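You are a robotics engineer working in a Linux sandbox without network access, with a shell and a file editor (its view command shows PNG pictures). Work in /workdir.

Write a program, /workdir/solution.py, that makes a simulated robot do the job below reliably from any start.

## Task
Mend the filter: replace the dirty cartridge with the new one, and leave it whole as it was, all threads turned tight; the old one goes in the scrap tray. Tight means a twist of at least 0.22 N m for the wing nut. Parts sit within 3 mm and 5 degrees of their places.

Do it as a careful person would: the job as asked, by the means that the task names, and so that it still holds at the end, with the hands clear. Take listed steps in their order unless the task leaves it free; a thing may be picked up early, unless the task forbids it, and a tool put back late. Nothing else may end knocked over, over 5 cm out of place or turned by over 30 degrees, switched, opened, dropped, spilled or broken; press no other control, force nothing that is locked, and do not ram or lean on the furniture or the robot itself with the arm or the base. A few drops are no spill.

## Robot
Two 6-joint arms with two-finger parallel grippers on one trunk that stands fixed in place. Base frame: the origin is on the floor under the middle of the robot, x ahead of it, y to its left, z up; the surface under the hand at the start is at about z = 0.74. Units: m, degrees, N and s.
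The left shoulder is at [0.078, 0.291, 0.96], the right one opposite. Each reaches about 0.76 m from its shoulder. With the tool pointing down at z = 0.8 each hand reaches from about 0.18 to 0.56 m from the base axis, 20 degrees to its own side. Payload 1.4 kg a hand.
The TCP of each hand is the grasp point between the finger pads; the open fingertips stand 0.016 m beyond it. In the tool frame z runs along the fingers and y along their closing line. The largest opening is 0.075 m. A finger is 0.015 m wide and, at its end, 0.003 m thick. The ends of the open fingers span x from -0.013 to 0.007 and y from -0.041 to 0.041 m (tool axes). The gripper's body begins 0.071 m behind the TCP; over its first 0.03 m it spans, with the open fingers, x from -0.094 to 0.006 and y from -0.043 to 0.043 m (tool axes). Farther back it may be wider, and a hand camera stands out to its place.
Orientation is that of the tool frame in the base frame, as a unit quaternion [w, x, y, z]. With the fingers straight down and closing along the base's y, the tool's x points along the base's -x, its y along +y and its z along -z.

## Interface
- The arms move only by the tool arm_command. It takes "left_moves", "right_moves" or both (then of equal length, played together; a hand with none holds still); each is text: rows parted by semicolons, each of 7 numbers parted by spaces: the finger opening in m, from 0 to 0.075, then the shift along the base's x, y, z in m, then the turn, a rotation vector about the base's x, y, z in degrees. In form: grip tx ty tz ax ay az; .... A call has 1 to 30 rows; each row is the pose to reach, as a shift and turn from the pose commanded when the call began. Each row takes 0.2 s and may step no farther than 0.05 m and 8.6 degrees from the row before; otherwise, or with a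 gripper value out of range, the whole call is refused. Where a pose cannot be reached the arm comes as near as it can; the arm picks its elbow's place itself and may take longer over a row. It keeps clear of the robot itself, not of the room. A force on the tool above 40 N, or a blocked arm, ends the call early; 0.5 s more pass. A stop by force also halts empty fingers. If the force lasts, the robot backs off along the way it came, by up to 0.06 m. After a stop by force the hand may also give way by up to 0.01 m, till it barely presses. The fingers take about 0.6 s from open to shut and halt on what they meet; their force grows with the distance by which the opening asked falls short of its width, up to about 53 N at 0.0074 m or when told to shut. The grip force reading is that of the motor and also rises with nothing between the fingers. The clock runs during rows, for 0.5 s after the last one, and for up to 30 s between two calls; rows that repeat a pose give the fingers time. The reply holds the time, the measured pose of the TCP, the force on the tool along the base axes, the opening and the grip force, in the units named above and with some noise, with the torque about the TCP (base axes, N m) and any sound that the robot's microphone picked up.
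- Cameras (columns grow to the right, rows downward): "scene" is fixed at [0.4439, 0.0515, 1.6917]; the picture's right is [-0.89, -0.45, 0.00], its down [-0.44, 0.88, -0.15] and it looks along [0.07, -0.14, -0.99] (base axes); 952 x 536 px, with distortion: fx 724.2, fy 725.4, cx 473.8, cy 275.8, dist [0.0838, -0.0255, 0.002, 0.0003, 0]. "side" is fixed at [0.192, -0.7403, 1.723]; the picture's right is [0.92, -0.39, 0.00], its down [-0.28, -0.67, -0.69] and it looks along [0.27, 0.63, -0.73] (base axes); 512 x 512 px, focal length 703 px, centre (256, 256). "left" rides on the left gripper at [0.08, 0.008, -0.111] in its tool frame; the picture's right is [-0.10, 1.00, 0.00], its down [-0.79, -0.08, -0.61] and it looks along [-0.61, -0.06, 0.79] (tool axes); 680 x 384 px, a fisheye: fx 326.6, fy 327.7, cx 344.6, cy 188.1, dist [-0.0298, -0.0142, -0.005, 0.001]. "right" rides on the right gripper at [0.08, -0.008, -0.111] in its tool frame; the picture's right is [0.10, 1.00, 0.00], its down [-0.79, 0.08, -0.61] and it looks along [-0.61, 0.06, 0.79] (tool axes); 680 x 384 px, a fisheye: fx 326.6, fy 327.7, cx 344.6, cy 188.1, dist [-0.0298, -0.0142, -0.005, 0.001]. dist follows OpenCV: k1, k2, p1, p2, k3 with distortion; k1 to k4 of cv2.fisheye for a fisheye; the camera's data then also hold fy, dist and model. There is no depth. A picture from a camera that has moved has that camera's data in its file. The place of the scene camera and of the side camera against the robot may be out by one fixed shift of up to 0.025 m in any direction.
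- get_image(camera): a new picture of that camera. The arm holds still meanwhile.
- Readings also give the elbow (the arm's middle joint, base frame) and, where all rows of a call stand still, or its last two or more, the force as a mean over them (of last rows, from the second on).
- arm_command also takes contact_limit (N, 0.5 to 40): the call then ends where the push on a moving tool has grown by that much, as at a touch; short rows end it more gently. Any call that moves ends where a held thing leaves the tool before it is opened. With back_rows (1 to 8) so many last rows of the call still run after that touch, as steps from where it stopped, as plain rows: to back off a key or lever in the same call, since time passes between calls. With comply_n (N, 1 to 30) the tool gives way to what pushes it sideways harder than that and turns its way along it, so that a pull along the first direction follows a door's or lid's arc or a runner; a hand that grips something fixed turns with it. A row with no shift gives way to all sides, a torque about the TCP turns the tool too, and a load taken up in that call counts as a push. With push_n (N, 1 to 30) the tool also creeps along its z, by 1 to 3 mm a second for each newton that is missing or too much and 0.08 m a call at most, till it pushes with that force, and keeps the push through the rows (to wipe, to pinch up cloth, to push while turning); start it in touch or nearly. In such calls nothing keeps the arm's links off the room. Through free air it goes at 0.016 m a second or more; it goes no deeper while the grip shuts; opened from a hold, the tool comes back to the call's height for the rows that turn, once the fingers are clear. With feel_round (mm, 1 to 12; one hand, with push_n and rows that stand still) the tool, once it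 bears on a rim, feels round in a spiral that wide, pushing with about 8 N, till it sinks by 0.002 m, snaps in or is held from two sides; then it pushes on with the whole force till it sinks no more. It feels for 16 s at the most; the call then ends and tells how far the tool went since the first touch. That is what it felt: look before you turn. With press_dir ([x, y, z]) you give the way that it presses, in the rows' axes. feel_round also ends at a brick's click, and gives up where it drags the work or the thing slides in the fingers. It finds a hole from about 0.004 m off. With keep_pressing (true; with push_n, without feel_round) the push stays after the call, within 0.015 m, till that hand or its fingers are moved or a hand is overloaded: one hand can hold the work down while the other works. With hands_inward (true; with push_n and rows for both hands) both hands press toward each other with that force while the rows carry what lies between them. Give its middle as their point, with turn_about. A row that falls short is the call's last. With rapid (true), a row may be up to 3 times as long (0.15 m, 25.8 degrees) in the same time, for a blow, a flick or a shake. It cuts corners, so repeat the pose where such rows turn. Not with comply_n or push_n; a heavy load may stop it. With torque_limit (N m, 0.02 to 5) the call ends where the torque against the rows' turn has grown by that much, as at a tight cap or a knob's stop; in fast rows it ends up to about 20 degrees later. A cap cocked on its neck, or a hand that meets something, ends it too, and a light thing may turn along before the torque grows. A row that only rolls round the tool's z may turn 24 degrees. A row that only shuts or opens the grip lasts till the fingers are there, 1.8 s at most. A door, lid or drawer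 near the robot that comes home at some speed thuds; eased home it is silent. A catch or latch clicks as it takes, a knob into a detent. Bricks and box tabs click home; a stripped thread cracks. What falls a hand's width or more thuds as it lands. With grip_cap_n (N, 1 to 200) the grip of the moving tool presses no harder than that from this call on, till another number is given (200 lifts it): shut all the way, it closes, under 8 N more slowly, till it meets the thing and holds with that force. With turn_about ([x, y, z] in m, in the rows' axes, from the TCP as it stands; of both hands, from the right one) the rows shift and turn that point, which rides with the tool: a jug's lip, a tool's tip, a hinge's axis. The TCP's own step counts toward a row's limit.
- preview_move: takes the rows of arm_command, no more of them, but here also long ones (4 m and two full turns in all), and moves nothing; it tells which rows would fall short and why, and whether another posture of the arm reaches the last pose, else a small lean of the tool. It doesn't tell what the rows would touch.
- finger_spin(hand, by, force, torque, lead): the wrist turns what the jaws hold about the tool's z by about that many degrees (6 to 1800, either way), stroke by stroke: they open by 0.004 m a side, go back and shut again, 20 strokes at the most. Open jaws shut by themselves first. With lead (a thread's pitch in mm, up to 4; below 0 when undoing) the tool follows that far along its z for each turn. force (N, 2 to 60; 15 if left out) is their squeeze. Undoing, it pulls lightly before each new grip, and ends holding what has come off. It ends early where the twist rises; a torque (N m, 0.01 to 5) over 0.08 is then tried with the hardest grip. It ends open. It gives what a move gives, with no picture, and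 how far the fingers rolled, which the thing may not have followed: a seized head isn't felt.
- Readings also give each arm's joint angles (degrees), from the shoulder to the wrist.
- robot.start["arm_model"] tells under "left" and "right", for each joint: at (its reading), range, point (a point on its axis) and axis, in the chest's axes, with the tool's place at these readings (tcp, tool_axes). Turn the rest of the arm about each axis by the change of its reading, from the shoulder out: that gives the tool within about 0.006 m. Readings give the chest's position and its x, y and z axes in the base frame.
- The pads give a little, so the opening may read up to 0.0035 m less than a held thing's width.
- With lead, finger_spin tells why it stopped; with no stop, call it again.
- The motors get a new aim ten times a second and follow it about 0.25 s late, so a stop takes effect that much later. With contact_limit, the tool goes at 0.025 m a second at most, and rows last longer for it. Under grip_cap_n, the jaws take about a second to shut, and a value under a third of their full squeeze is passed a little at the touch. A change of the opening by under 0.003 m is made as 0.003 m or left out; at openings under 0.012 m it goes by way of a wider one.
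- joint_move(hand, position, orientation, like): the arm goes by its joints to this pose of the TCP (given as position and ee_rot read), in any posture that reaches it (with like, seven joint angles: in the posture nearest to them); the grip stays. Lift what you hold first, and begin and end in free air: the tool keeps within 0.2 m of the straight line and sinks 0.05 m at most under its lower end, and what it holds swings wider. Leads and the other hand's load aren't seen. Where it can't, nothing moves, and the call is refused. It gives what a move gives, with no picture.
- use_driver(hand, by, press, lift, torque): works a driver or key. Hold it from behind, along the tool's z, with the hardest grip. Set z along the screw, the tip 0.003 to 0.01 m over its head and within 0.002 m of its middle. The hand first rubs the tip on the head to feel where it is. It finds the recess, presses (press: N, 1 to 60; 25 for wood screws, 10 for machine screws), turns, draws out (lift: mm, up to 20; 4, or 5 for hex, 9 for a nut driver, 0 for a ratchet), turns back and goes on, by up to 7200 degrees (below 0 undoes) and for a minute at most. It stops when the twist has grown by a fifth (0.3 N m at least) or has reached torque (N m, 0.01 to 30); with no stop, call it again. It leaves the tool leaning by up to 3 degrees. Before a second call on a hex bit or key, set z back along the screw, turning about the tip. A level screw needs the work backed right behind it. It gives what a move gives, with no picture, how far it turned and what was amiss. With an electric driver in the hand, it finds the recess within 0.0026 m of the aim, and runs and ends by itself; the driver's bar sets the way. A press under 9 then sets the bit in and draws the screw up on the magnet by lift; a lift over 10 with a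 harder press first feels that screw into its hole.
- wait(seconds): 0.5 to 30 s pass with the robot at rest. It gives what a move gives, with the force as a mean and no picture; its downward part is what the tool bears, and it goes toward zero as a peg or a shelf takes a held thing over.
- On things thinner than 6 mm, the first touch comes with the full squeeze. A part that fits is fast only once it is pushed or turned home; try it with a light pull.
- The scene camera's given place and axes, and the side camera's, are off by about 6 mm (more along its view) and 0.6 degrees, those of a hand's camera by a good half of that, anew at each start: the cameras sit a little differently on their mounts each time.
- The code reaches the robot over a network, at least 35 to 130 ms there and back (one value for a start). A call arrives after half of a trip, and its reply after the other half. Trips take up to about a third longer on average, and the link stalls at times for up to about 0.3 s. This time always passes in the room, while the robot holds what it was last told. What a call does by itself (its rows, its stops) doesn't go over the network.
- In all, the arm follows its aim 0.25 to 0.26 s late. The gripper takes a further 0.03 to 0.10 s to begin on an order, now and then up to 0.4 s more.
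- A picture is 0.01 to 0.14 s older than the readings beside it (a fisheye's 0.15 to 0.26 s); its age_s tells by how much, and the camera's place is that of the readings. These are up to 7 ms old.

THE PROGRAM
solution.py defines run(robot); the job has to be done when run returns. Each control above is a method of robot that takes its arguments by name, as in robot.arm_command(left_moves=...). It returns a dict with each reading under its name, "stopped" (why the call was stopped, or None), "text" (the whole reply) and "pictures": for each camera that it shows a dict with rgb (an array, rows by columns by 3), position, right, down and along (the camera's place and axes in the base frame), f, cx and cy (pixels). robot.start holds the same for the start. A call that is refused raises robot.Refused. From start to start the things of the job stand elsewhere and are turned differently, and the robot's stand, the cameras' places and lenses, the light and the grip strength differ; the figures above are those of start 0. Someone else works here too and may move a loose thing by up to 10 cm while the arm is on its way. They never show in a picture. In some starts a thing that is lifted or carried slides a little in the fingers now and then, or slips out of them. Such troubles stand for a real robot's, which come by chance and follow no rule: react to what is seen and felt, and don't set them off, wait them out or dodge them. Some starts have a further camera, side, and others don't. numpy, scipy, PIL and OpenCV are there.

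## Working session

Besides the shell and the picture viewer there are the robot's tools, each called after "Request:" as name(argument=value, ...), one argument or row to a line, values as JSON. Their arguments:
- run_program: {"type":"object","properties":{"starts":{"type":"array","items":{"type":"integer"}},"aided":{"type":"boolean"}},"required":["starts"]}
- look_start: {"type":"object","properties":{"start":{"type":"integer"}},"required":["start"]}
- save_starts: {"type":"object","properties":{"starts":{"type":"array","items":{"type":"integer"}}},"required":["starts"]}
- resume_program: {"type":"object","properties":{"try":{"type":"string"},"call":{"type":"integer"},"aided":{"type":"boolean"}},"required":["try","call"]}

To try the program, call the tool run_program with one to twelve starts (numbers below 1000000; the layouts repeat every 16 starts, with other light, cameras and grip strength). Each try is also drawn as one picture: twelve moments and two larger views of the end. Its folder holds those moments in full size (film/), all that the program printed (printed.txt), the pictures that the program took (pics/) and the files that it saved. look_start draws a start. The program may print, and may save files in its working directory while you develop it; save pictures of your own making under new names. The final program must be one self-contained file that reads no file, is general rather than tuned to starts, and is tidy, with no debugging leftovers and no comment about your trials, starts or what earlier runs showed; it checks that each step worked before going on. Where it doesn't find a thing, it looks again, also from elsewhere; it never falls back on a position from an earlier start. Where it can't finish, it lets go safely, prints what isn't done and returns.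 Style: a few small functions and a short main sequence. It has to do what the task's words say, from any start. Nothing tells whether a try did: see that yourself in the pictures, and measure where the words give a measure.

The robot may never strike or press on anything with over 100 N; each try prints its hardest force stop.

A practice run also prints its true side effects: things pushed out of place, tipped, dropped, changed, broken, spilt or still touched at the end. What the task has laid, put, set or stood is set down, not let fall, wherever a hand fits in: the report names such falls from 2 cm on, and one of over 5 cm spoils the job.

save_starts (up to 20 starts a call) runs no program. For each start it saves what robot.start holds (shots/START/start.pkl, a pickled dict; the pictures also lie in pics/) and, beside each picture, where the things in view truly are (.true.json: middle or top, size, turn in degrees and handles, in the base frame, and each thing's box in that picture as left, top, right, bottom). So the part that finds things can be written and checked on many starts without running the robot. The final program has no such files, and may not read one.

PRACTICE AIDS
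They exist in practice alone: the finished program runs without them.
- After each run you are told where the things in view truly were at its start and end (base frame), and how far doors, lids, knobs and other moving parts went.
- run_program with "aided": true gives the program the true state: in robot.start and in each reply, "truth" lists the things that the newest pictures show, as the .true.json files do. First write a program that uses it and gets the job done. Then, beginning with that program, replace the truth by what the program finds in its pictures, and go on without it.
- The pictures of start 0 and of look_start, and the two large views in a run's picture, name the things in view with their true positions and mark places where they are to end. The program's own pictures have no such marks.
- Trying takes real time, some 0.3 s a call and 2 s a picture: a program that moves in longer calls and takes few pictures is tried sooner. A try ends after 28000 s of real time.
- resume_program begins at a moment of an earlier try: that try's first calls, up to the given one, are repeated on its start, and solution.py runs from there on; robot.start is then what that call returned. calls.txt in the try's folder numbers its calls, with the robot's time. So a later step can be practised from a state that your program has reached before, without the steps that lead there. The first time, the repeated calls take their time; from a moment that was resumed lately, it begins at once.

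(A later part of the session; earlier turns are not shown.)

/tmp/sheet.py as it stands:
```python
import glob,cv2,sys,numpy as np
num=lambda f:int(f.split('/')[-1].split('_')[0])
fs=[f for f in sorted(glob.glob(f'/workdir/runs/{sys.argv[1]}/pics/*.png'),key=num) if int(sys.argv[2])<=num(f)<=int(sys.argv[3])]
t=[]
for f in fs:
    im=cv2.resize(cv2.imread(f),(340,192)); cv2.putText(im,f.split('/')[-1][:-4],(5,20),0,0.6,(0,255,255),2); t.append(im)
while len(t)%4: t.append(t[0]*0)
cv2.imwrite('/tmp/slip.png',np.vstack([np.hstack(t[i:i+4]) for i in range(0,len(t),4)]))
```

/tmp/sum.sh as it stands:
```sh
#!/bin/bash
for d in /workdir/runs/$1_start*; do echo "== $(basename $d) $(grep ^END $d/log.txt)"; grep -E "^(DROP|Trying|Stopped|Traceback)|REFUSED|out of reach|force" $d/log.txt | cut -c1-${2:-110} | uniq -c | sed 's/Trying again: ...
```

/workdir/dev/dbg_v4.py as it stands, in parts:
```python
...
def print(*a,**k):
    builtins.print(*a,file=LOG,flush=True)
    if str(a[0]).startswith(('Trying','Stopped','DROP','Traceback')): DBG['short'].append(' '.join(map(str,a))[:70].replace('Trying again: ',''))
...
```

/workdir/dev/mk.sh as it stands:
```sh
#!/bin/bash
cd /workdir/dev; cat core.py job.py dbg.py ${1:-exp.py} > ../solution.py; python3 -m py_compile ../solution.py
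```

View /tmp/springs3.png

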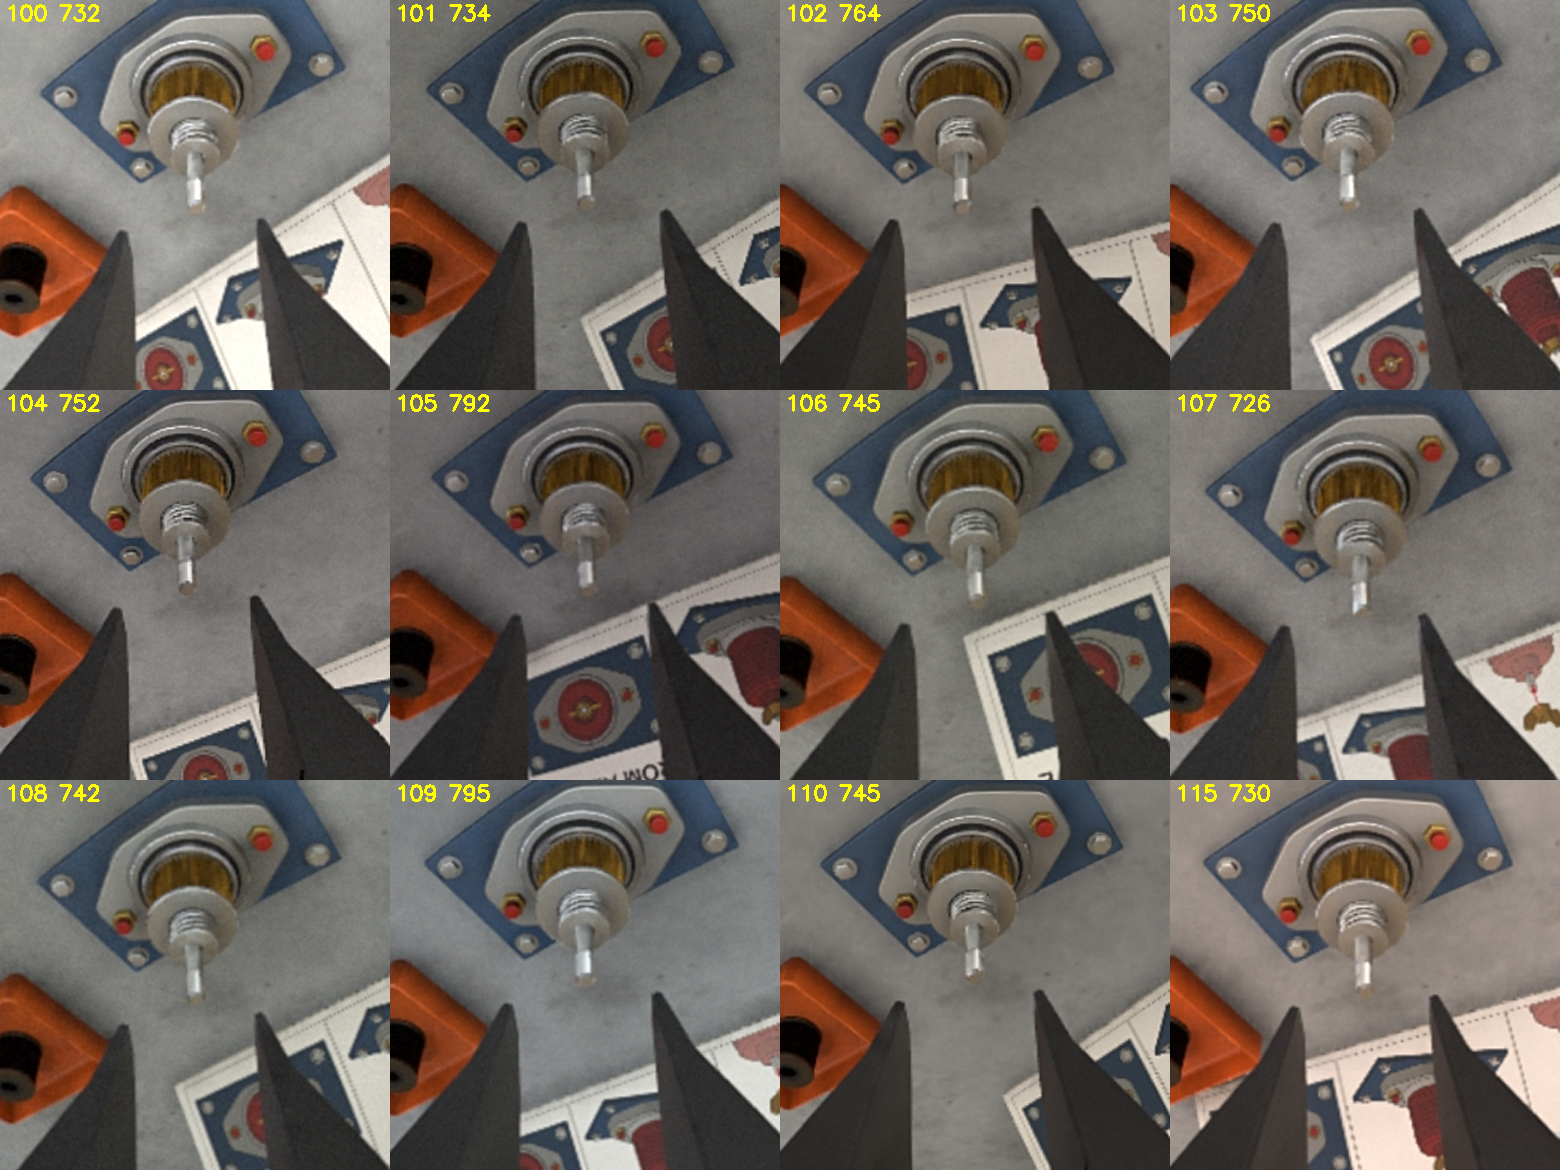

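Request:
run_program(
  starts=[111,112,113,114,5003,5018,27031,27044,314159,461538,700013,999999],
  aided=false,
)

```text
start 111: the program ran to its end; ended at 1503 s after 1024 calls; force stops 0; side effects: none; picture: runs/027_start111/film.png
truly, at the start (base frame, m): new cartridge middle [0.448, 0.283, 0.762], turned -55.0 degrees; finned filter cover middle [0.5, 0.05, 0.81], turned -90.0 degrees; wing nut middle [0.5, 0.05, 0.861], turned -90.0 degrees; scrap top [0.55, -0.18, 0.744], turned -90.0 degrees; front sprocket middle [0.28, 0.17, 0.748], turned -78.0 degrees; smallest silver gear middle [0.34, 0.29, 0.749], turned -94.0 degrees; scrap tray middle [0.55, -0.18, 0.756], turned -90.0 degrees
truly, at the end (base frame, m): new cartridge middle [0.5, 0.05, 0.792], turned -89.0 degrees; finned filter cover middle [0.5, 0.05, 0.81], turned -90.0 degrees; wing nut middle [0.5, 0.05, 0.861], turned -91.0 degrees; dirty cartridge middle [0.554, -0.177, 0.766], turned -111.0 degrees; scrap top [0.55, -0.18, 0.744], turned -90.0 degrees; smallest silver gear middle [0.34, 0.29, 0.749], turned -94.0 degrees; front sprocket middle [0.28, 0.17, 0.748], turned -78.0 degrees; scrap tray middle [0.55, -0.18, 0.756], turned -90.0 degrees

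start 112: the program ran to its end; ended at 1472 s after 1013 calls; force stops 0; side effects: none; picture: runs/027_start112/film.png
truly, at the start (base frame, m): new cartridge middle [0.562, 0.168, 0.762], turned -121.0 degrees; finned filter cover middle [0.5, 0.05, 0.81], turned -90.0 degrees; wing nut middle [0.5, 0.05, 0.861], turned -90.0 degrees; scrap top [0.55, -0.18, 0.744], turned -90.0 degrees; front sprocket middle [0.28, 0.17, 0.748], turned -78.0 degrees; smallest silver gear middle [0.34, 0.29, 0.749], turned -94.0 degrees; scrap tray middle [0.55, -0.18, 0.756], turned -90.0 degrees
truly, at the end (base frame, m): new cartridge middle [0.5, 0.05, 0.792], turned -168.0 degrees; finned filter cover middle [0.5, 0.05, 0.81], turned -91.0 degrees; wing nut middle [0.5, 0.05, 0.861], turned -94.0 degrees; dirty cartridge middle [0.55, -0.178, 0.766], turned -115.0 degrees; scrap top [0.55, -0.18, 0.744], turned -90.0 degrees; smallest silver gear middle [0.34, 0.29, 0.749], turned -94.0 degrees; front sprocket middle [0.28, 0.17, 0.748], turned -78.0 degrees; scrap tray middle [0.55, -0.18, 0.756], turned -90.0 degrees

start 113: the program ran to its end; ended at 1485 s after 1024 calls; force stops 0; side effects: none; picture: runs/027_start113/film.png
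truly, at the start (base frame, m): new cartridge middle [0.54, 0.221, 0.762], turned -79.0 degrees; finned filter cover middle [0.5, 0.05, 0.81], turned -90.0 degrees; wing nut middle [0.5, 0.05, 0.861], turned -90.0 degrees; scrap top [0.55, -0.18, 0.744], turned -90.0 degrees; front sprocket middle [0.28, 0.17, 0.748], turned -78.0 degrees; smallest silver gear middle [0.34, 0.29, 0.749], turned -94.0 degrees; scrap tray middle [0.55, -0.18, 0.756], turned -90.0 degrees
truly, at the end (base frame, m): new cartridge middle [0.5, 0.05, 0.792], turned -100.0 degrees; finned filter cover middle [0.5, 0.05, 0.81], turned -90.0 degrees; wing nut middle [0.5, 0.05, 0.861], turned -94.0 degrees; dirty cartridge middle [0.553, -0.176, 0.766], turned -114.0 degrees; scrap top [0.55, -0.18, 0.744], turned -90.0 degrees; smallest silver gear middle [0.34, 0.29, 0.749], turned -94.0 degrees; front sprocket middle [0.28, 0.17, 0.748], turned -78.0 degrees; scrap tray middle [0.55, -0.18, 0.756], turned -90.0 degrees

start 114: the program ran to its end; ended at 1478 s after 1010 calls; force stops 0; side effects: none; picture: runs/027_start114/film.png
truly, at the start (base frame, m): new cartridge middle [0.437, 0.225, 0.762], turned -118.0 degrees; finned filter cover middle [0.5, 0.05, 0.81], turned -90.0 degrees; wing nut middle [0.5, 0.05, 0.861], turned -90.0 degrees; scrap top [0.55, -0.18, 0.744], turned -90.0 degrees; front sprocket middle [0.28, 0.17, 0.748], turned -78.0 degrees; smallest silver gear middle [0.34, 0.29, 0.749], turned -94.0 degrees; scrap tray middle [0.55, -0.18, 0.756], turned -90.0 degrees
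truly, at the end (base frame, m): new cartridge middle [0.5, 0.05, 0.792], turned -138.0 degrees; finned filter cover middle [0.501, 0.05, 0.81], turned -91.0 degrees; wing nut middle [0.5, 0.05, 0.861], turned -91.0 degrees; dirty cartridge middle [0.555, -0.178, 0.766], turned -113.0 degrees; scrap top [0.55, -0.18, 0.744], turned -90.0 degrees; smallest silver gear middle [0.34, 0.29, 0.749], turned -94.0 degrees; front sprocket middle [0.28, 0.17, 0.748], turned -78.0 degrees; scrap tray middle [0.55, -0.18, 0.756], turned -90.0 degrees

start 5003: the program ran to its end; ended at 1531 s after 1012 calls; force stops 0; side effects: none; picture: runs/027_start5003/film.png
truly, at the start (base frame, m): new cartridge middle [0.564, 0.205, 0.762], turned -88.0 degrees; finned filter cover middle [0.5, 0.05, 0.81], turned -90.0 degrees; wing nut middle [0.5, 0.05, 0.861], turned -90.0 degrees; scrap top [0.55, -0.18, 0.744], turned -90.0 degrees; front sprocket middle [0.28, 0.17, 0.748], turned -78.0 degrees; smallest silver gear middle [0.34, 0.29, 0.749], turned -94.0 degrees; scrap tray middle [0.55, -0.18, 0.756], turned -90.0 degrees
truly, at the end (base frame, m): new cartridge middle [0.5, 0.05, 0.792], turned -107.0 degrees; finned filter cover middle [0.5, 0.05, 0.81], turned -91.0 degrees; wing nut middle [0.5, 0.05, 0.861], turned -93.0 degrees; dirty cartridge middle [0.55, -0.178, 0.766], turned -111.0 degrees; scrap top [0.55, -0.18, 0.744], turned -90.0 degrees; smallest silver gear middle [0.34, 0.29, 0.749], turned -94.0 degrees; front sprocket middle [0.28, 0.17, 0.748], turned -78.0 degrees; scrap tray middle [0.55, -0.18, 0.756], turned -90.0 degrees

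start 5018: the program ran to its end; ended at 472 s after 277 calls; force stops 0; side effects: none; picture: runs/027_start5018/film.png
truly, at the start (base frame, m): new cartridge middle [0.521, 0.294, 0.762], turned -125.0 degrees; finned filter cover middle [0.5, 0.05, 0.81], turned -90.0 degrees; wing nut middle [0.5, 0.05, 0.861], turned -90.0 degrees; scrap top [0.55, -0.18, 0.744], turned -90.0 degrees; scrap tray middle [0.55, -0.18, 0.756], turned -90.0 degrees; front sprocket middle [0.28, 0.17, 0.748], turned -78.0 degrees; smallest silver gear middle [0.34, 0.29, 0.749], turned -94.0 degrees
truly, at the end (base frame, m): new cartridge middle [0.521, 0.294, 0.762], turned -125.0 degrees; finned filter cover middle [0.5, 0.049, 0.81], turned -89.0 degrees; wing nut middle [0.437, 0.049, 0.748], turned -169.0 degrees; scrap top [0.55, -0.18, 0.744], turned -90.0 degrees; smallest silver gear middle [0.34, 0.29, 0.749], turned -94.0 degrees; front sprocket middle [0.28, 0.17, 0.748], turned -78.0 degrees; scrap tray middle [0.55, -0.18, 0.756], turned -90.0 degrees
Trying again: stopped in row 5 (left hand): the held thing left the tool; the commanded pose is now the measured one.
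Trying again: the left hand has no room for the wing nut.
Trying again: the left hand has no room for the wing nut.
Trying again: the left hand has no room for the wing nut.
Trying again: the left hand has no room for the wing nut.
Trying again: the left hand has no room for the wing nut.
Trying again: the left hand has no room for the wing nut.
Trying again: the left hand has no room for the wing nut.
Trying again: the left hand has no room for the wing nut.
Trying again: the left hand has no room for the wing nut.
Trying the other hand: the wing nut did not get to its place.
Trying again: the right hand has no room for the wing nut.
Trying again: the right hand has no room for the wing nut.
Trying again: the right hand has no room for the wing nut.
Trying again: the right hand has no room for the wing nut.
Trying again: the right hand has no room for the wing nut.
Trying again: the right hand has no room for the wing nut.
Trying again: the right hand has no room for the wing nut.
Trying again: the right hand has no room for the wing nut.
Trying again: the right hand has no room for the wing nut.
Trying again: the right hand has no room for the wing nut.
Stopped: the wing nut did not get to its place. Not done: take off the wing nut; take off the cover; take off the spring; put the dirty cartridge in the scrap tray; fit the new cartridge; fit the spring; fit the cover; fit the wing nut; tighten the wing nut.

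start 27031: the program ran to its end; ended at 1459 s after 1025 calls; force stops 0; side effects: none; picture: runs/027_start27031/film.png
truly, at the start (base frame, m): new cartridge middle [0.532, 0.247, 0.762], turned -103.0 degrees; finned filter cover middle [0.5, 0.05, 0.81], turned -90.0 degrees; wing nut middle [0.5, 0.05, 0.861], turned -90.0 degrees; scrap top [0.55, -0.18, 0.744], turned -90.0 degrees; front sprocket middle [0.28, 0.17, 0.748], turned -78.0 degrees; smallest silver gear middle [0.34, 0.29, 0.749], turned -94.0 degrees; scrap tray middle [0.55, -0.18, 0.756], turned -90.0 degrees
truly, at the end (base frame, m): new cartridge middle [0.5, 0.05, 0.792], turned -126.0 degrees; finned filter cover middle [0.5, 0.05, 0.81], turned -91.0 degrees; wing nut middle [0.5, 0.05, 0.861], turned -91.0 degrees; dirty cartridge middle [0.552, -0.177, 0.766], turned -111.0 degrees; scrap top [0.55, -0.18, 0.744], turned -90.0 degrees; smallest silver gear middle [0.34, 0.29, 0.749], turned -94.0 degrees; front sprocket middle [0.28, 0.17, 0.748], turned -78.0 degrees; scrap tray middle [0.55, -0.18, 0.756], turned -90.0 degrees

start 27044: the program ran to its end; ended at 1526 s after 1019 calls; force stops 0; side effects: none; picture: runs/027_start27044/film.png
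truly, at the start (base frame, m): new cartridge middle [0.549, 0.234, 0.762], turned -82.0 degrees; finned filter cover middle [0.5, 0.05, 0.81], turned -90.0 degrees; wing nut middle [0.5, 0.05, 0.861], turned -90.0 degrees; scrap top [0.55, -0.18, 0.744], turned -90.0 degrees; front sprocket middle [0.28, 0.17, 0.748], turned -78.0 degrees; smallest silver gear middle [0.34, 0.29, 0.749], turned -94.0 degrees; scrap tray middle [0.55, -0.18, 0.756], turned -90.0 degrees
truly, at the end (base frame, m): new cartridge middle [0.5, 0.05, 0.792], turned -104.0 degrees; finned filter cover middle [0.5, 0.05, 0.81], turned -92.0 degrees; wing nut middle [0.5, 0.05, 0.861], turned -90.0 degrees; dirty cartridge middle [0.552, -0.177, 0.766], turned -114.0 degrees; scrap top [0.55, -0.18, 0.744], turned -90.0 degrees; smallest silver gear middle [0.34, 0.29, 0.749], turned -94.0 degrees; front sprocket middle [0.28, 0.17, 0.748], turned -78.0 degrees; scrap tray middle [0.55, -0.18, 0.756], turned -90.0 degrees

start 314159: the program ran to its end; ended at 1572 s after 1030 calls; force stops 0; side effects: none; picture: runs/027_start314159/film.png
truly, at the start (base frame, m): new cartridge middle [0.448, 0.283, 0.762], turned -55.0 degrees; finned filter cover middle [0.5, 0.05, 0.81], turned -90.0 degrees; wing nut middle [0.5, 0.05, 0.861], turned -90.0 degrees; scrap top [0.55, -0.18, 0.744], turned -90.0 degrees; scrap tray middle [0.55, -0.18, 0.756], turned -90.0 degrees; front sprocket middle [0.28, 0.17, 0.748], turned -78.0 degrees; smallest silver gear middle [0.34, 0.29, 0.749], turned -94.0 degrees
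truly, at the end (base frame, m): new cartridge middle [0.5, 0.05, 0.792], turned -80.0 degrees; finned filter cover middle [0.5, 0.05, 0.81], turned -92.0 degrees; wing nut middle [0.5, 0.05, 0.861], turned -94.0 degrees; dirty cartridge middle [0.552, -0.178, 0.766], turned -114.0 degrees; scrap top [0.55, -0.18, 0.744], turned -90.0 degrees; smallest silver gear middle [0.34, 0.29, 0.749], turned -94.0 degrees; front sprocket middle [0.28, 0.17, 0.748], turned -78.0 degrees; scrap tray middle [0.55, -0.18, 0.756], turned -90.0 degrees

start 461538: the program ran to its end; ended at 1591 s after 1065 calls; force stops 0; side effects: none; picture: runs/027_start461538/film.png
truly, at the start (base frame, m): new cartridge middle [0.437, 0.225, 0.762], turned -118.0 degrees; finned filter cover middle [0.5, 0.05, 0.81], turned -90.0 degrees; wing nut middle [0.5, 0.05, 0.861], turned -90.0 degrees; scrap top [0.55, -0.18, 0.744], turned -90.0 degrees; front sprocket middle [0.28, 0.17, 0.748], turned -78.0 degrees; smallest silver gear middle [0.34, 0.29, 0.749], turned -94.0 degrees; scrap tray middle [0.55, -0.18, 0.756], turned -90.0 degrees
truly, at the end (base frame, m): new cartridge middle [0.5, 0.05, 0.792], turned -92.0 degrees; finned filter cover middle [0.501, 0.05, 0.81], turned -90.0 degrees; wing nut middle [0.5, 0.05, 0.861], turned -92.0 degrees; dirty cartridge middle [0.554, -0.177, 0.766], turned -113.0 degrees; scrap top [0.55, -0.18, 0.744], turned -90.0 degrees; smallest silver gear middle [0.34, 0.29, 0.749], turned -94.0 degrees; front sprocket middle [0.28, 0.17, 0.748], turned -78.0 degrees; scrap tray middle [0.55, -0.18, 0.756], turned -90.0 degrees
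Trying again: stopped in row 6 (left hand): the held thing left the tool; the commanded pose is now the measured one.

start 700013: the program ran to its end; ended at 1467 s after 1001 calls; force stops 0; side effects: none; picture: runs/027_start700013/film.png
truly, at the start (base frame, m): new cartridge middle [0.492, 0.25, 0.762], turned -61.0 degrees; finned filter cover middle [0.5, 0.05, 0.81], turned -90.0 degrees; wing nut middle [0.5, 0.05, 0.861], turned -90.0 degrees; scrap top [0.55, -0.18, 0.744], turned -90.0 degrees; scrap tray middle [0.55, -0.18, 0.756], turned -90.0 degrees; front sprocket middle [0.28, 0.17, 0.748], turned -78.0 degrees; smallest silver gear middle [0.34, 0.29, 0.749], turned -94.0 degrees
truly, at the end (base frame, m): new cartridge middle [0.5, 0.05, 0.792], turned -83.0 degrees; finned filter cover middle [0.5, 0.05, 0.81], turned -90.0 degrees; wing nut middle [0.5, 0.05, 0.861], turned -91.0 degrees; dirty cartridge middle [0.551, -0.179, 0.766], turned -114.0 degrees; scrap top [0.55, -0.18, 0.744], turned -90.0 degrees; smallest silver gear middle [0.34, 0.29, 0.749], turned -94.0 degrees; front sprocket middle [0.28, 0.17, 0.748], turned -78.0 degrees; scrap tray middle [0.55, -0.18, 0.756], turned -90.0 degrees

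start 999999: the program ran to its end; ended at 1490 s after 1006 calls; force stops 0; side effects: none; picture: runs/027_start999999/film.png
truly, at the start (base frame, m): new cartridge middle [0.448, 0.283, 0.762], turned -55.0 degrees; finned filter cover middle [0.5, 0.05, 0.81], turned -90.0 degrees; wing nut middle [0.5, 0.05, 0.861], turned -90.0 degrees; scrap top [0.55, -0.18, 0.744], turned -90.0 degrees; front sprocket middle [0.28, 0.17, 0.748], turned -78.0 degrees; smallest silver gear middle [0.34, 0.29, 0.749], turned -94.0 degrees; scrap tray middle [0.55, -0.18, 0.756], turned -90.0 degrees
truly, at the end (base frame, m): new cartridge middle [0.5, 0.05, 0.792], turned -82.0 degrees; finned filter cover middle [0.5, 0.05, 0.81], turned -90.0 degrees; wing nut middle [0.5, 0.05, 0.861], turned -91.0 degrees; dirty cartridge middle [0.553, -0.176, 0.766], turned -114.0 degrees; scrap top [0.55, -0.18, 0.744], turned -90.0 degrees; smallest silver gear middle [0.34, 0.29, 0.749], turned -94.0 degrees; front sprocket middle [0.28, 0.17, 0.748], turned -78.0 degrees; scrap tray middle [0.55, -0.18, 0.756], turned -90.0 degrees
```

```bash
cd /workdir/runs
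ls 027_start5018/pics/*.png | sed 's/.*\///' | tr '\n' ' '; python3 /tmp/sheet.py 027_start5018 225 290; tail -62 027_start5018/calls.txt | head -50 | tr '\n' ';'
```

```text
000_left.png 000_right.png 000_scene.png 000_side.png 007_scene.png 012_right.png 014_right.png 018_right.png 021_right.png 025_right.png 032_left.png 034_left.png 038_left.png 041_left.png 045_left.png 048_left.png 052_left.png 056_left.png 063_left.png 074_left.png 093_left.png 109_left.png 126_left.png 141_left.png 157_left.png 174_left.png 189_left.png 204_left.png 219_left.png 234_left.png 243_left.png 255_left.png 264_left.png 267_left.png 270_left.png 282_left.png 284_left.png 286_left.png 287_left.png 288_left.png 289_left.png 291_left.png 292_left.png 293_left.png 298_right.png 300_right.png 302_right.png 304_right.png 306_right.png 308_right.png 310_right.png 312_right.png 313_right.png 314_right.png 216 396.7 s get_image;217 399.3 s arm_command;218 400.3 s arm_command;219 401.2 s arm_command;220 402.2 s arm_command;221 404.0 s arm_command;222 407.4 s arm_command;223 408.4 s arm_command;224 409.4 s arm_command;225 409.5 s get_image;226 411.4 s arm_command;227 412.3 s arm_command;228 412.4 s get_image;229 414.3 s arm_command;230 415.5 s arm_command;231 415.6 s get_image;232 419.2 s preview_move;233 420.3 s arm_command;234 422.7 s arm_command;235 423.7 s arm_command;236 426.5 s arm_command;237 427.5 s arm_command;238 428.7 s arm_command;239 430.3 s arm_command;240 431.9 s arm_command;241 432.9 s arm_command;242 433.0 s get_image;243 438.0 s arm_command;244 438.1 s get_image;245 439.5 s arm_command;246 439.6 s get_image;247 440.2 s get_image;248 440.8 s get_image;249 441.4 s get_image;250 442.0 s get_image;251 442.5 s get_image;252 443.1 s get_image;253 446.7 s arm_command;254 447.6 s arm_command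;255 451.5 s arm_command;256 452.5 s arm_command;257 452.6 s get_image;258 454.1 s arm_command;259 454.1 s get_image;260 455.6 s arm_command;261 455.7 s get_image;262 457.2 s arm_command;263 457.2 s get_image;264 458.7 s arm_command;265 458.8 s get_image;
```

View /tmp/slip.png

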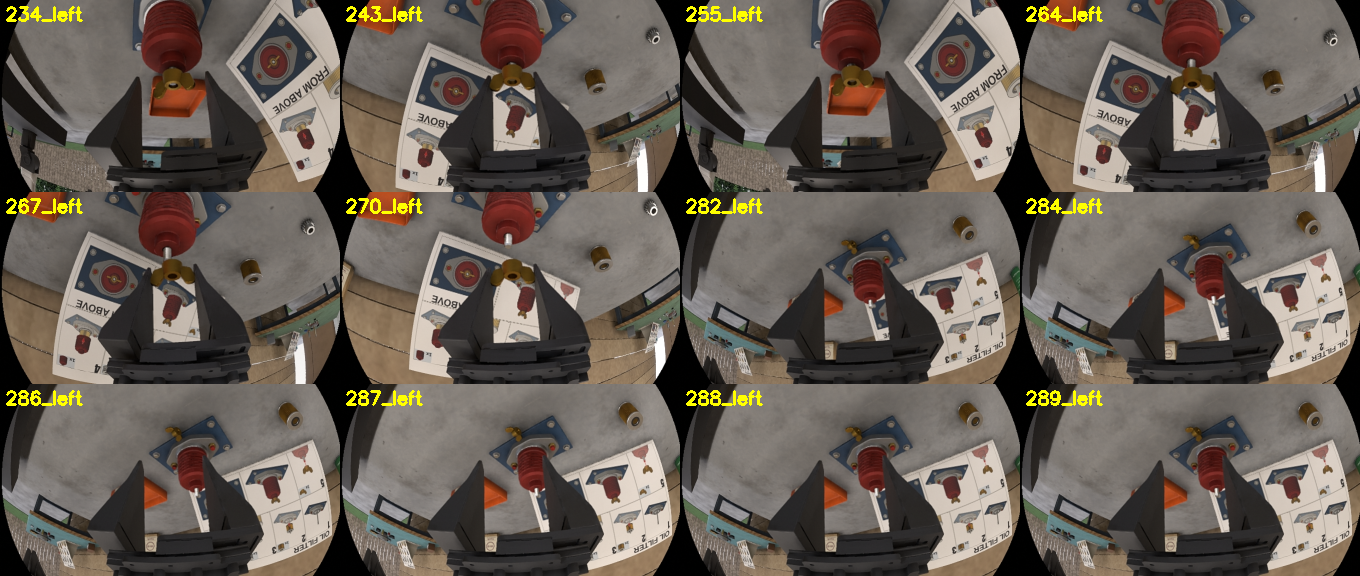

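```bash
cd /workdir/runs/027_start5018/pics; python3 - <<'EOF'
import cv2,numpy as np
a=cv2.imread('270_left.png')[60:260,240:440]; b=cv2.imread('282_left.png')[40:180,280:420]; c=cv2.imread('298_right.png')
c=c[20:220,240:440]
cv2.imwrite('/tmp/v.png',np.hstack([cv2.resize(x,(500,500),interpolation=cv2.INTER_CUBIC) for x in (a,b,c)]))
EOF
cd /workdir/dev; cp ../solution.py final_v8.py; ./mk.sh exp_none.py
```

```text
(no output)
```

View /tmp/v.png

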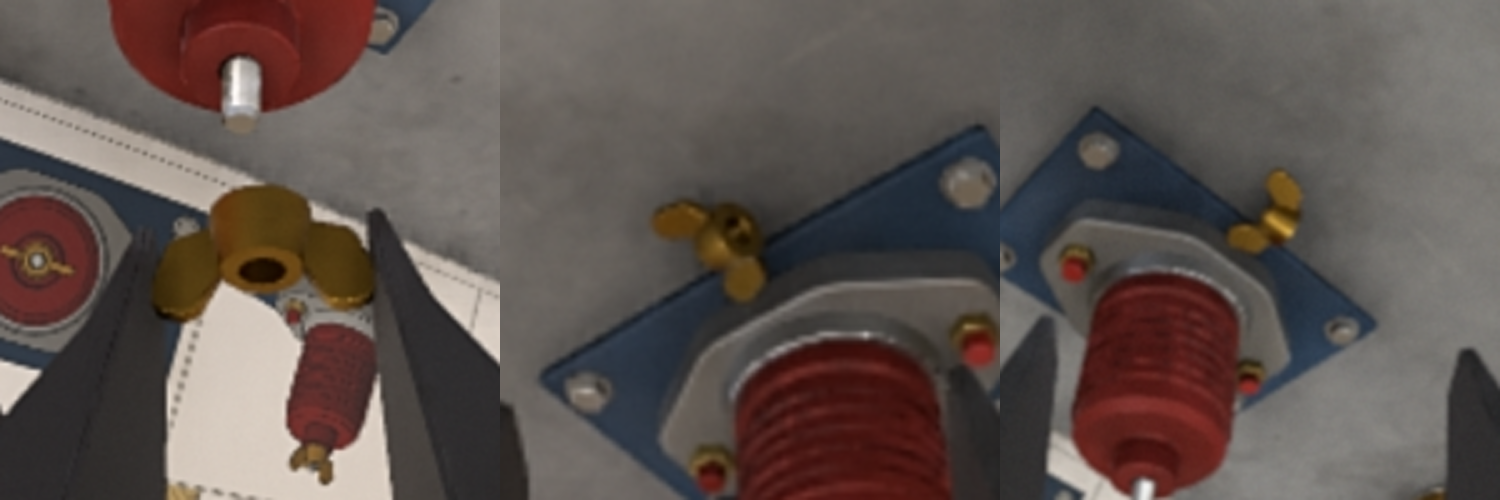

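Request:
run_program(
  starts=[5018,461538],
  aided=true,
)

```text
start 5018: the program ran to its end; ended at 1495 s after 1073 calls; force stops 0; side effects: none; picture: runs/028_start5018/film.png
truly, at the start (base frame, m): new cartridge middle [0.521, 0.294, 0.762], turned -125.0 degrees; finned filter cover middle [0.5, 0.05, 0.81], turned -90.0 degrees; wing nut middle [0.5, 0.05, 0.861], turned -90.0 degrees; scrap top [0.55, -0.18, 0.744], turned -90.0 degrees; scrap tray middle [0.55, -0.18, 0.756], turned -90.0 degrees; front sprocket middle [0.28, 0.17, 0.748], turned -78.0 degrees; smallest silver gear middle [0.34, 0.29, 0.749], turned -94.0 degrees
truly, at the end (base frame, m): new cartridge middle [0.5, 0.05, 0.792], turned -152.0 degrees; finned filter cover middle [0.5, 0.051, 0.81], turned -91.0 degrees; wing nut middle [0.5, 0.05, 0.861], turned -91.0 degrees; dirty cartridge middle [0.551, -0.178, 0.766], turned -112.0 degrees; scrap top [0.55, -0.18, 0.744], turned -90.0 degrees; smallest silver gear middle [0.34, 0.29, 0.749], turned -94.0 degrees; front sprocket middle [0.28, 0.17, 0.748], turned -78.0 degrees; scrap tray middle [0.55, -0.18, 0.756], turned -90.0 degrees
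0 notes; last: [] END 1073 t 737

start 461538: the program ran to its end; ended at 1538 s after 1025 calls; force stops 0; side effects: none; picture: runs/028_start461538/film.png
truly, at the start (base frame, m): new cartridge middle [0.437, 0.225, 0.762], turned -118.0 degrees; finned filter cover middle [0.5, 0.05, 0.81], turned -90.0 degrees; wing nut middle [0.5, 0.05, 0.861], turned -90.0 degrees; scrap top [0.55, -0.18, 0.744], turned -90.0 degrees; front sprocket middle [0.28, 0.17, 0.748], turned -78.0 degrees; smallest silver gear middle [0.34, 0.29, 0.749], turned -94.0 degrees; scrap tray middle [0.55, -0.18, 0.756], turned -90.0 degrees
truly, at the end (base frame, m): new cartridge middle [0.5, 0.05, 0.792], turned -135.0 degrees; finned filter cover middle [0.501, 0.05, 0.81], turned -91.0 degrees; wing nut middle [0.5, 0.05, 0.861], turned -92.0 degrees; dirty cartridge middle [0.554, -0.178, 0.766], turned -112.0 degrees; scrap top [0.55, -0.18, 0.744], turned -90.0 degrees; smallest silver gear middle [0.34, 0.29, 0.749], turned -94.0 degrees; front sprocket middle [0.28, 0.17, 0.748], turned -78.0 degrees; scrap tray middle [0.55, -0.18, 0.756], turned -90.0 degrees
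0 notes; last: [] END 1025 t 730
```

```bash
cd /workdir/runs; cp ../dev/final_v8.py ../solution.py; python3 - <<'EOF'
import glob,re,collections
c=collections.Counter(); n=0
for d in sorted(glob.glob('0[12][0-9]_start*')):
    try: L=open(d+'/log.txt').read().split('\n')
    except: continue
    if d[:3]<'016': continue
    n+=1; step=None; drop=False
    for l in L:
        if l.startswith('STEP'): step=l.split(' call')[0]; seen=False; drop=False
        if l.startswith('DROP'): drop=True
        if l.startswith('Trying again') and ('left the tool' in l or 'not in the fingers' in l) and not seen:
            seen=True
            if not drop: c[step]+=1; print(d,step,l[14:70])
print(n,c)
EOF
awk '/^STEP 4/,/^STEP 5/' 028_start5018/log.txt | grep -E "hold|via|chose" | cut -c1-230; cat /tmp/sum.sh >/dev/null; /tmp/sum.sh 022 90 7 | cut -c1-120
```

```text
016_start23 STEP 9 fit the new cartridge stopped in row 4 (left hand): the held thing left the to
016_start24 STEP 3 take off the cover the cover is not in the fingers.
016_start24 STEP 9 fit the new cartridge stopped in row 4 (left hand): the held thing left the to
018_start30 STEP 8 fit the new cartridge stopped in row 5 (left hand): the held thing left the to
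018_start37 STEP 5 take off the cover the cover is not in the fingers.
019_start44 STEP 8 fit the new cartridge stopped in row 6 (left hand): the held thing left the to
021_start64 STEP 6 take off the spring the spring is not in the fingers.
021_start66 STEP 11 fit the wing nut the wing nut is not in the fingers.
87 Counter({'STEP 9 fit the new cartridge': 2, 'STEP 8 fit the new cartridge': 2, 'STEP 3 take off the cover': 1, 'STEP 5 take off the cover': 1, 'STEP 6 take off the spring': 1, 'STEP 11 fit the wing nut': 1})
  [221] hold wing nut [  0.5   0.1 125.6] yaw 41 tilt 0.6 share [0.6, 0.6] marks 0.27 true [-1.0, 2.0, 137.0, -51.0, 1] err [ 1.4 -2.  -1.4] moved [-0.4  1.3  0.9 -0.6 -0.2  0. ] open 38.5 F[ 5.1 -2.2  0.9] Tz -0.02
  [224] hold wing nut [ -4.7   3.9 129.6] yaw 41 tilt 1.7 share [0.61, 0.61] marks 0.27 true [-8.0, 6.0, 140.0, -51.0, 1] err [ 3.4 -2.4 -0.4] moved [-0.2  0.1  0.2 -0.1 -0.3  0.1] open 38.5 F[ 2.8 -1.3  0.7] Tz 0.07
  [227] hold wing nut [ -0.6  -0.8 150.1] yaw 30 tilt 0.9 share [0.6, 0.6] marks 0.32 true [-3.0, 2.0, 164.0, -61.0, 2] err [ 2.5 -2.7 -3.9] moved [-0.1  0.1  0.2  0.1  0.3  0.5] open 38.5 F[ 5.  -4.   0.8] Tz 0.08
  [228] chose [(0, 0)] at [-119.4   33.    20.6] y-h 0 pitch 21 roll -1 w 39 room 23
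     via [[-5, -3, 163], [-84, 22, 163], [-84, 22, 79], [-119, 33, 79], [-119, 33, 61]] dz [ 2.7  5.   6.9 -2.5  3.3]
  [235] hold wing nut [-105.4   28.    48.7] yaw -32 tilt 1.8 share [0.6, 0.59] marks 0.33 true [-106.0, 30.0, 59.0, -123.0, 1] err [ 0.4 -1.8 -0.3] moved [ 0.3 -0.1 -0.2  0.2 -0.6 -0.1] open 38.5 F[ 3.4 -1.7 -0.5] Tz 0.02
  [254] hold wing nut [-115.7   30.6   -0.2] yaw -32 tilt 0.6 share [0.56, 0.56] marks 0.32 true [-115.0, 31.0, 10.0, -123.0, 1] err [-0.7 -0.5 -0.2] moved [ 0.3  0.1 -0.6  0.1  0.2  0.1] open 38.5 F[-6.8  3.5  5.3] Tz 0.00
== 022_start64 END 1278 t 1009
1 DROP wing nut [-75.  20. 142.]
1 the held thing left the tool.
1 DROP spring [-61. -27.  58.]
1 the held thing left the tool.
1 the fingers missed the spring, or caught more than it.
5 the fingers do not get down beside the spring.
1 Trying the other hand: the spring did not get to its place.
== 022_start68 END 4092 t 1630
1 DROP wing nut [-86.  25.  62.]
1 the held thing left the tool.
2 the fingers do not get down beside the wing nut.
1 the left hand has no room for the wing nut.
2 the fingers do not get down beside the wing nut.
1 Trying the other hand: the wing nut did not get to its place.
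1 the fingers do not get down beside the wing nut.
== 022_start69 END 1820 t 1372
1 DROP wing nut [-77.  23.  98.]
1 the held thing left the tool.
1 DROP spring [-61. -26.  79.]
1 the held thing left the tool.
2 the fingers do not get down beside the spring.
1 the spring is no longer where it was.
1 the spring does not get down.
== 022_start70 END 1505 t 1274
1 DROP wing nut [-77.  22. 118.]
1 the held thing left the tool.
1 DROP spring [ -2.   0. 141.]
1 the spring is not in the fingers.
9 the left hand has no room for the spring.
1 Trying the other hand: the spring did not get to its place.
1 the right hand has no room for the spring.
== 022_start71 END 1259 t 1031
1 DROP wing nut [-44.  12. 140.]
1 the held thing left the tool.
1 the fingers do not get down beside the wing nut.
1 the wing nut is not in the fingers.
1 the fingers do not get down beside the wing nut.
1 the fingers missed the wing nut, or caught more than it.
== 022_start72 END 1031 t 973
1 DROP wing nut [-78.  21.  58.]
1 the held thing left the tool.
1 DROP spring [-59. -25. 142.]
1 the held thing left the tool.
1 DROP spring [-37. -16. 139.]
1 the held thing left the tool.
1      # 736 arm_command ['stopped in row 4 (left hand): the force on the tool passed its li
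== 022_start73 END 593 t 737
1 DROP spring [-62. -26. 142.]
1 the held thing left the tool.
2 the left hand has no room for the spring.
1 the spring is no longer where it was.
2 the fingers missed the spring, or caught more than it.
4 the left hand has no room for the spring.
1 Trying the other hand: the spring did not get to its place.
== 022_start74 END 397 t 519
1 the wing nut is not to be seen on the stud.
9 the left hand has no room for the wing nut.
1 Trying the other hand: the wing nut did not get to its place.
10 the right hand has no room for the wing nut.
1 Stopped: the wing nut did not get to its place. Not done: take off the wing nut; take off 
== 022_start75 END 1031 t 849
1 DROP spring [-58. -25.  58.]
1 the held thing left the tool.
4 the fingers missed the spring, or caught more than it.
1 the fingers do not get down beside the spring.
1 the fingers missed the spring, or caught more than it.
1 the fingers do not get down beside the spring.
1 the left hand has no room for the spring.
== 022_start76 END 1055 t 877
1 DROP spring [-62. -26. 142.]
1 the held thing left the tool.
```

```bash
cd /workdir/runs; for s in 68 71; do echo "== $s"; grep -A22 -m1 "^DROP wing" 022_start$s/log.txt | grep -vE "preview_move|via|UNSURE" | cut -c1-175 | head -16; done
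```

```text
== 68
DROP wing nut [-86.  25.  62.]
Trying again: the held thing left the tool.
  [231] spot wing nut [-115.1   25.     8.1] yaw -122 tilt 101.2 share [0.5, 0.48, 0.27, 0.26] marks 0.51 true [-122.0, 18.0, 8.0, -33.0, 101] err [ 1.3 -1.  -1.8] 
  [232] chose [(0, 1)] at [-128.2    6.5   14.9] y-h -86 pitch -46 roll 0 w 39 room 35
  [237] spot wing nut [-116.9   25.6   13.7] yaw -122 tilt 104.4 share [0.54] marks 0.47 true [-122.0, 18.0, 8.0, -33.0, 101] err [-0.6 -0.3  3.2] 
Trying again: the fingers do not get down beside the wing nut.
  [258] spot wing nut [-117.    26.6   12.4] yaw -122 tilt 103.1 share [0.48] marks 0.53 true [-122.0, 18.0, 8.0, -33.0, 101] err [-0.7  0.7  2.1] 
  [259] chose [(1, 0)] at [-121.4   20.5   19.3] y-h -89 pitch 28 roll 0 w 39 room 20
  [263] spot wing nut [-116.    23.4    6.5] yaw -123 tilt 98.9 share [0.54] marks 0.22 true [-122.0, 18.0, 8.0, -33.0, 101] err [ 0.4 -2.7 -3.1] 
  [285] hold wing nut [-115.4   28.1   15.2] yaw -125 tilt 99.9 share [0.48, 0.44] marks 0.14 true [-124.0, 19.0, 15.0, -33.0, 102] err [ 3.   1.  -1.6] moved [ 0.2 -1.1 -3.4 
  [293] chose [(1, 25)] at [-129.9   40.3   17.9] y-h -90 pitch 31 roll 0 w 39 room 20
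  [297] hold wing nut [-124.    48.6   55.1] yaw -125 tilt 102.1 share [0.5, 0.49] marks 0.10 true [-133.0, 39.0, 54.0, -33.0, 103] err [ 3.3  1.6 -1. ] moved [ 0.2 -0.  -0.7 
== 71
DROP wing nut [-44.  12. 140.]
Trying again: the held thing left the tool.
  [226] spot wing nut [-119.4   15.6    6.4] yaw -62 tilt 101.4 share [0.66, 0.64, 0.51, 0.32] marks 0.57 true [-116.0, 9.0, 8.0, -151.0, 101] err [ 1.5 -1.8 -3.6] 
  [227] chose [(1, 0)] at [-115.6    9.1   13.7] y-h -25 pitch 28 roll 0 w 39 room 18
  [231] spot wing nut [-121.3   17.4    9.1] yaw -62 tilt 100.7 share [0.4] marks 0.44 true [-116.0, 9.0, 8.0, -151.0, 101] err [-0.4 -0.1 -0.7] 
  [250] hold wing nut [-128.5   21.2   19.2] yaw -60 tilt 115.1 share [0.32, 0.21] marks 0.37 true [-122.0, 12.0, 16.0, -154.0, 102] err [-2.   1.3 -1. ] moved [ 2.2  0.7 -3.6
  [258] chose [(1, 25)] at [-130.4   40.7   20.7] y-h -90 pitch 42 roll -0 w 39 room 10
  [262] hold wing nut [-121.3   46.2   52.3] yaw -123 tilt 101.5 share [0.38, 0.33] marks 0.07 true [-128.0, 36.0, 51.0, 145.0, 88] err [ 1.4  2.  -0.7] moved [ 0.5  0.3 -1.  
  [279] hold wing nut [-123.6   48.5   10.9] yaw -123 tilt 101.2 share [0.36, 0.33] marks 0.12 true [-131.0, 37.0, 9.0, 146.0, 89] err [ 2.   3.3 -0. ] moved [ 0.3  0.  -1.1 -
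  [284] let go wing nut at [-123.3   49.6   11.5] tilt 101.0
  [288] spot wing nut [-124.3   43.5   12.6] yaw -125 tilt 101.6 share [0.46] marks 0.49 true [-129.0, 34.0, 8.0, 143.0, 101] err [-1.3  1.7  2.6] 
  [289] chose [(0, 1)] at [-138.2   25.5   19.3] y-h -92 pitch -46 roll 0 w 39 room 45
```

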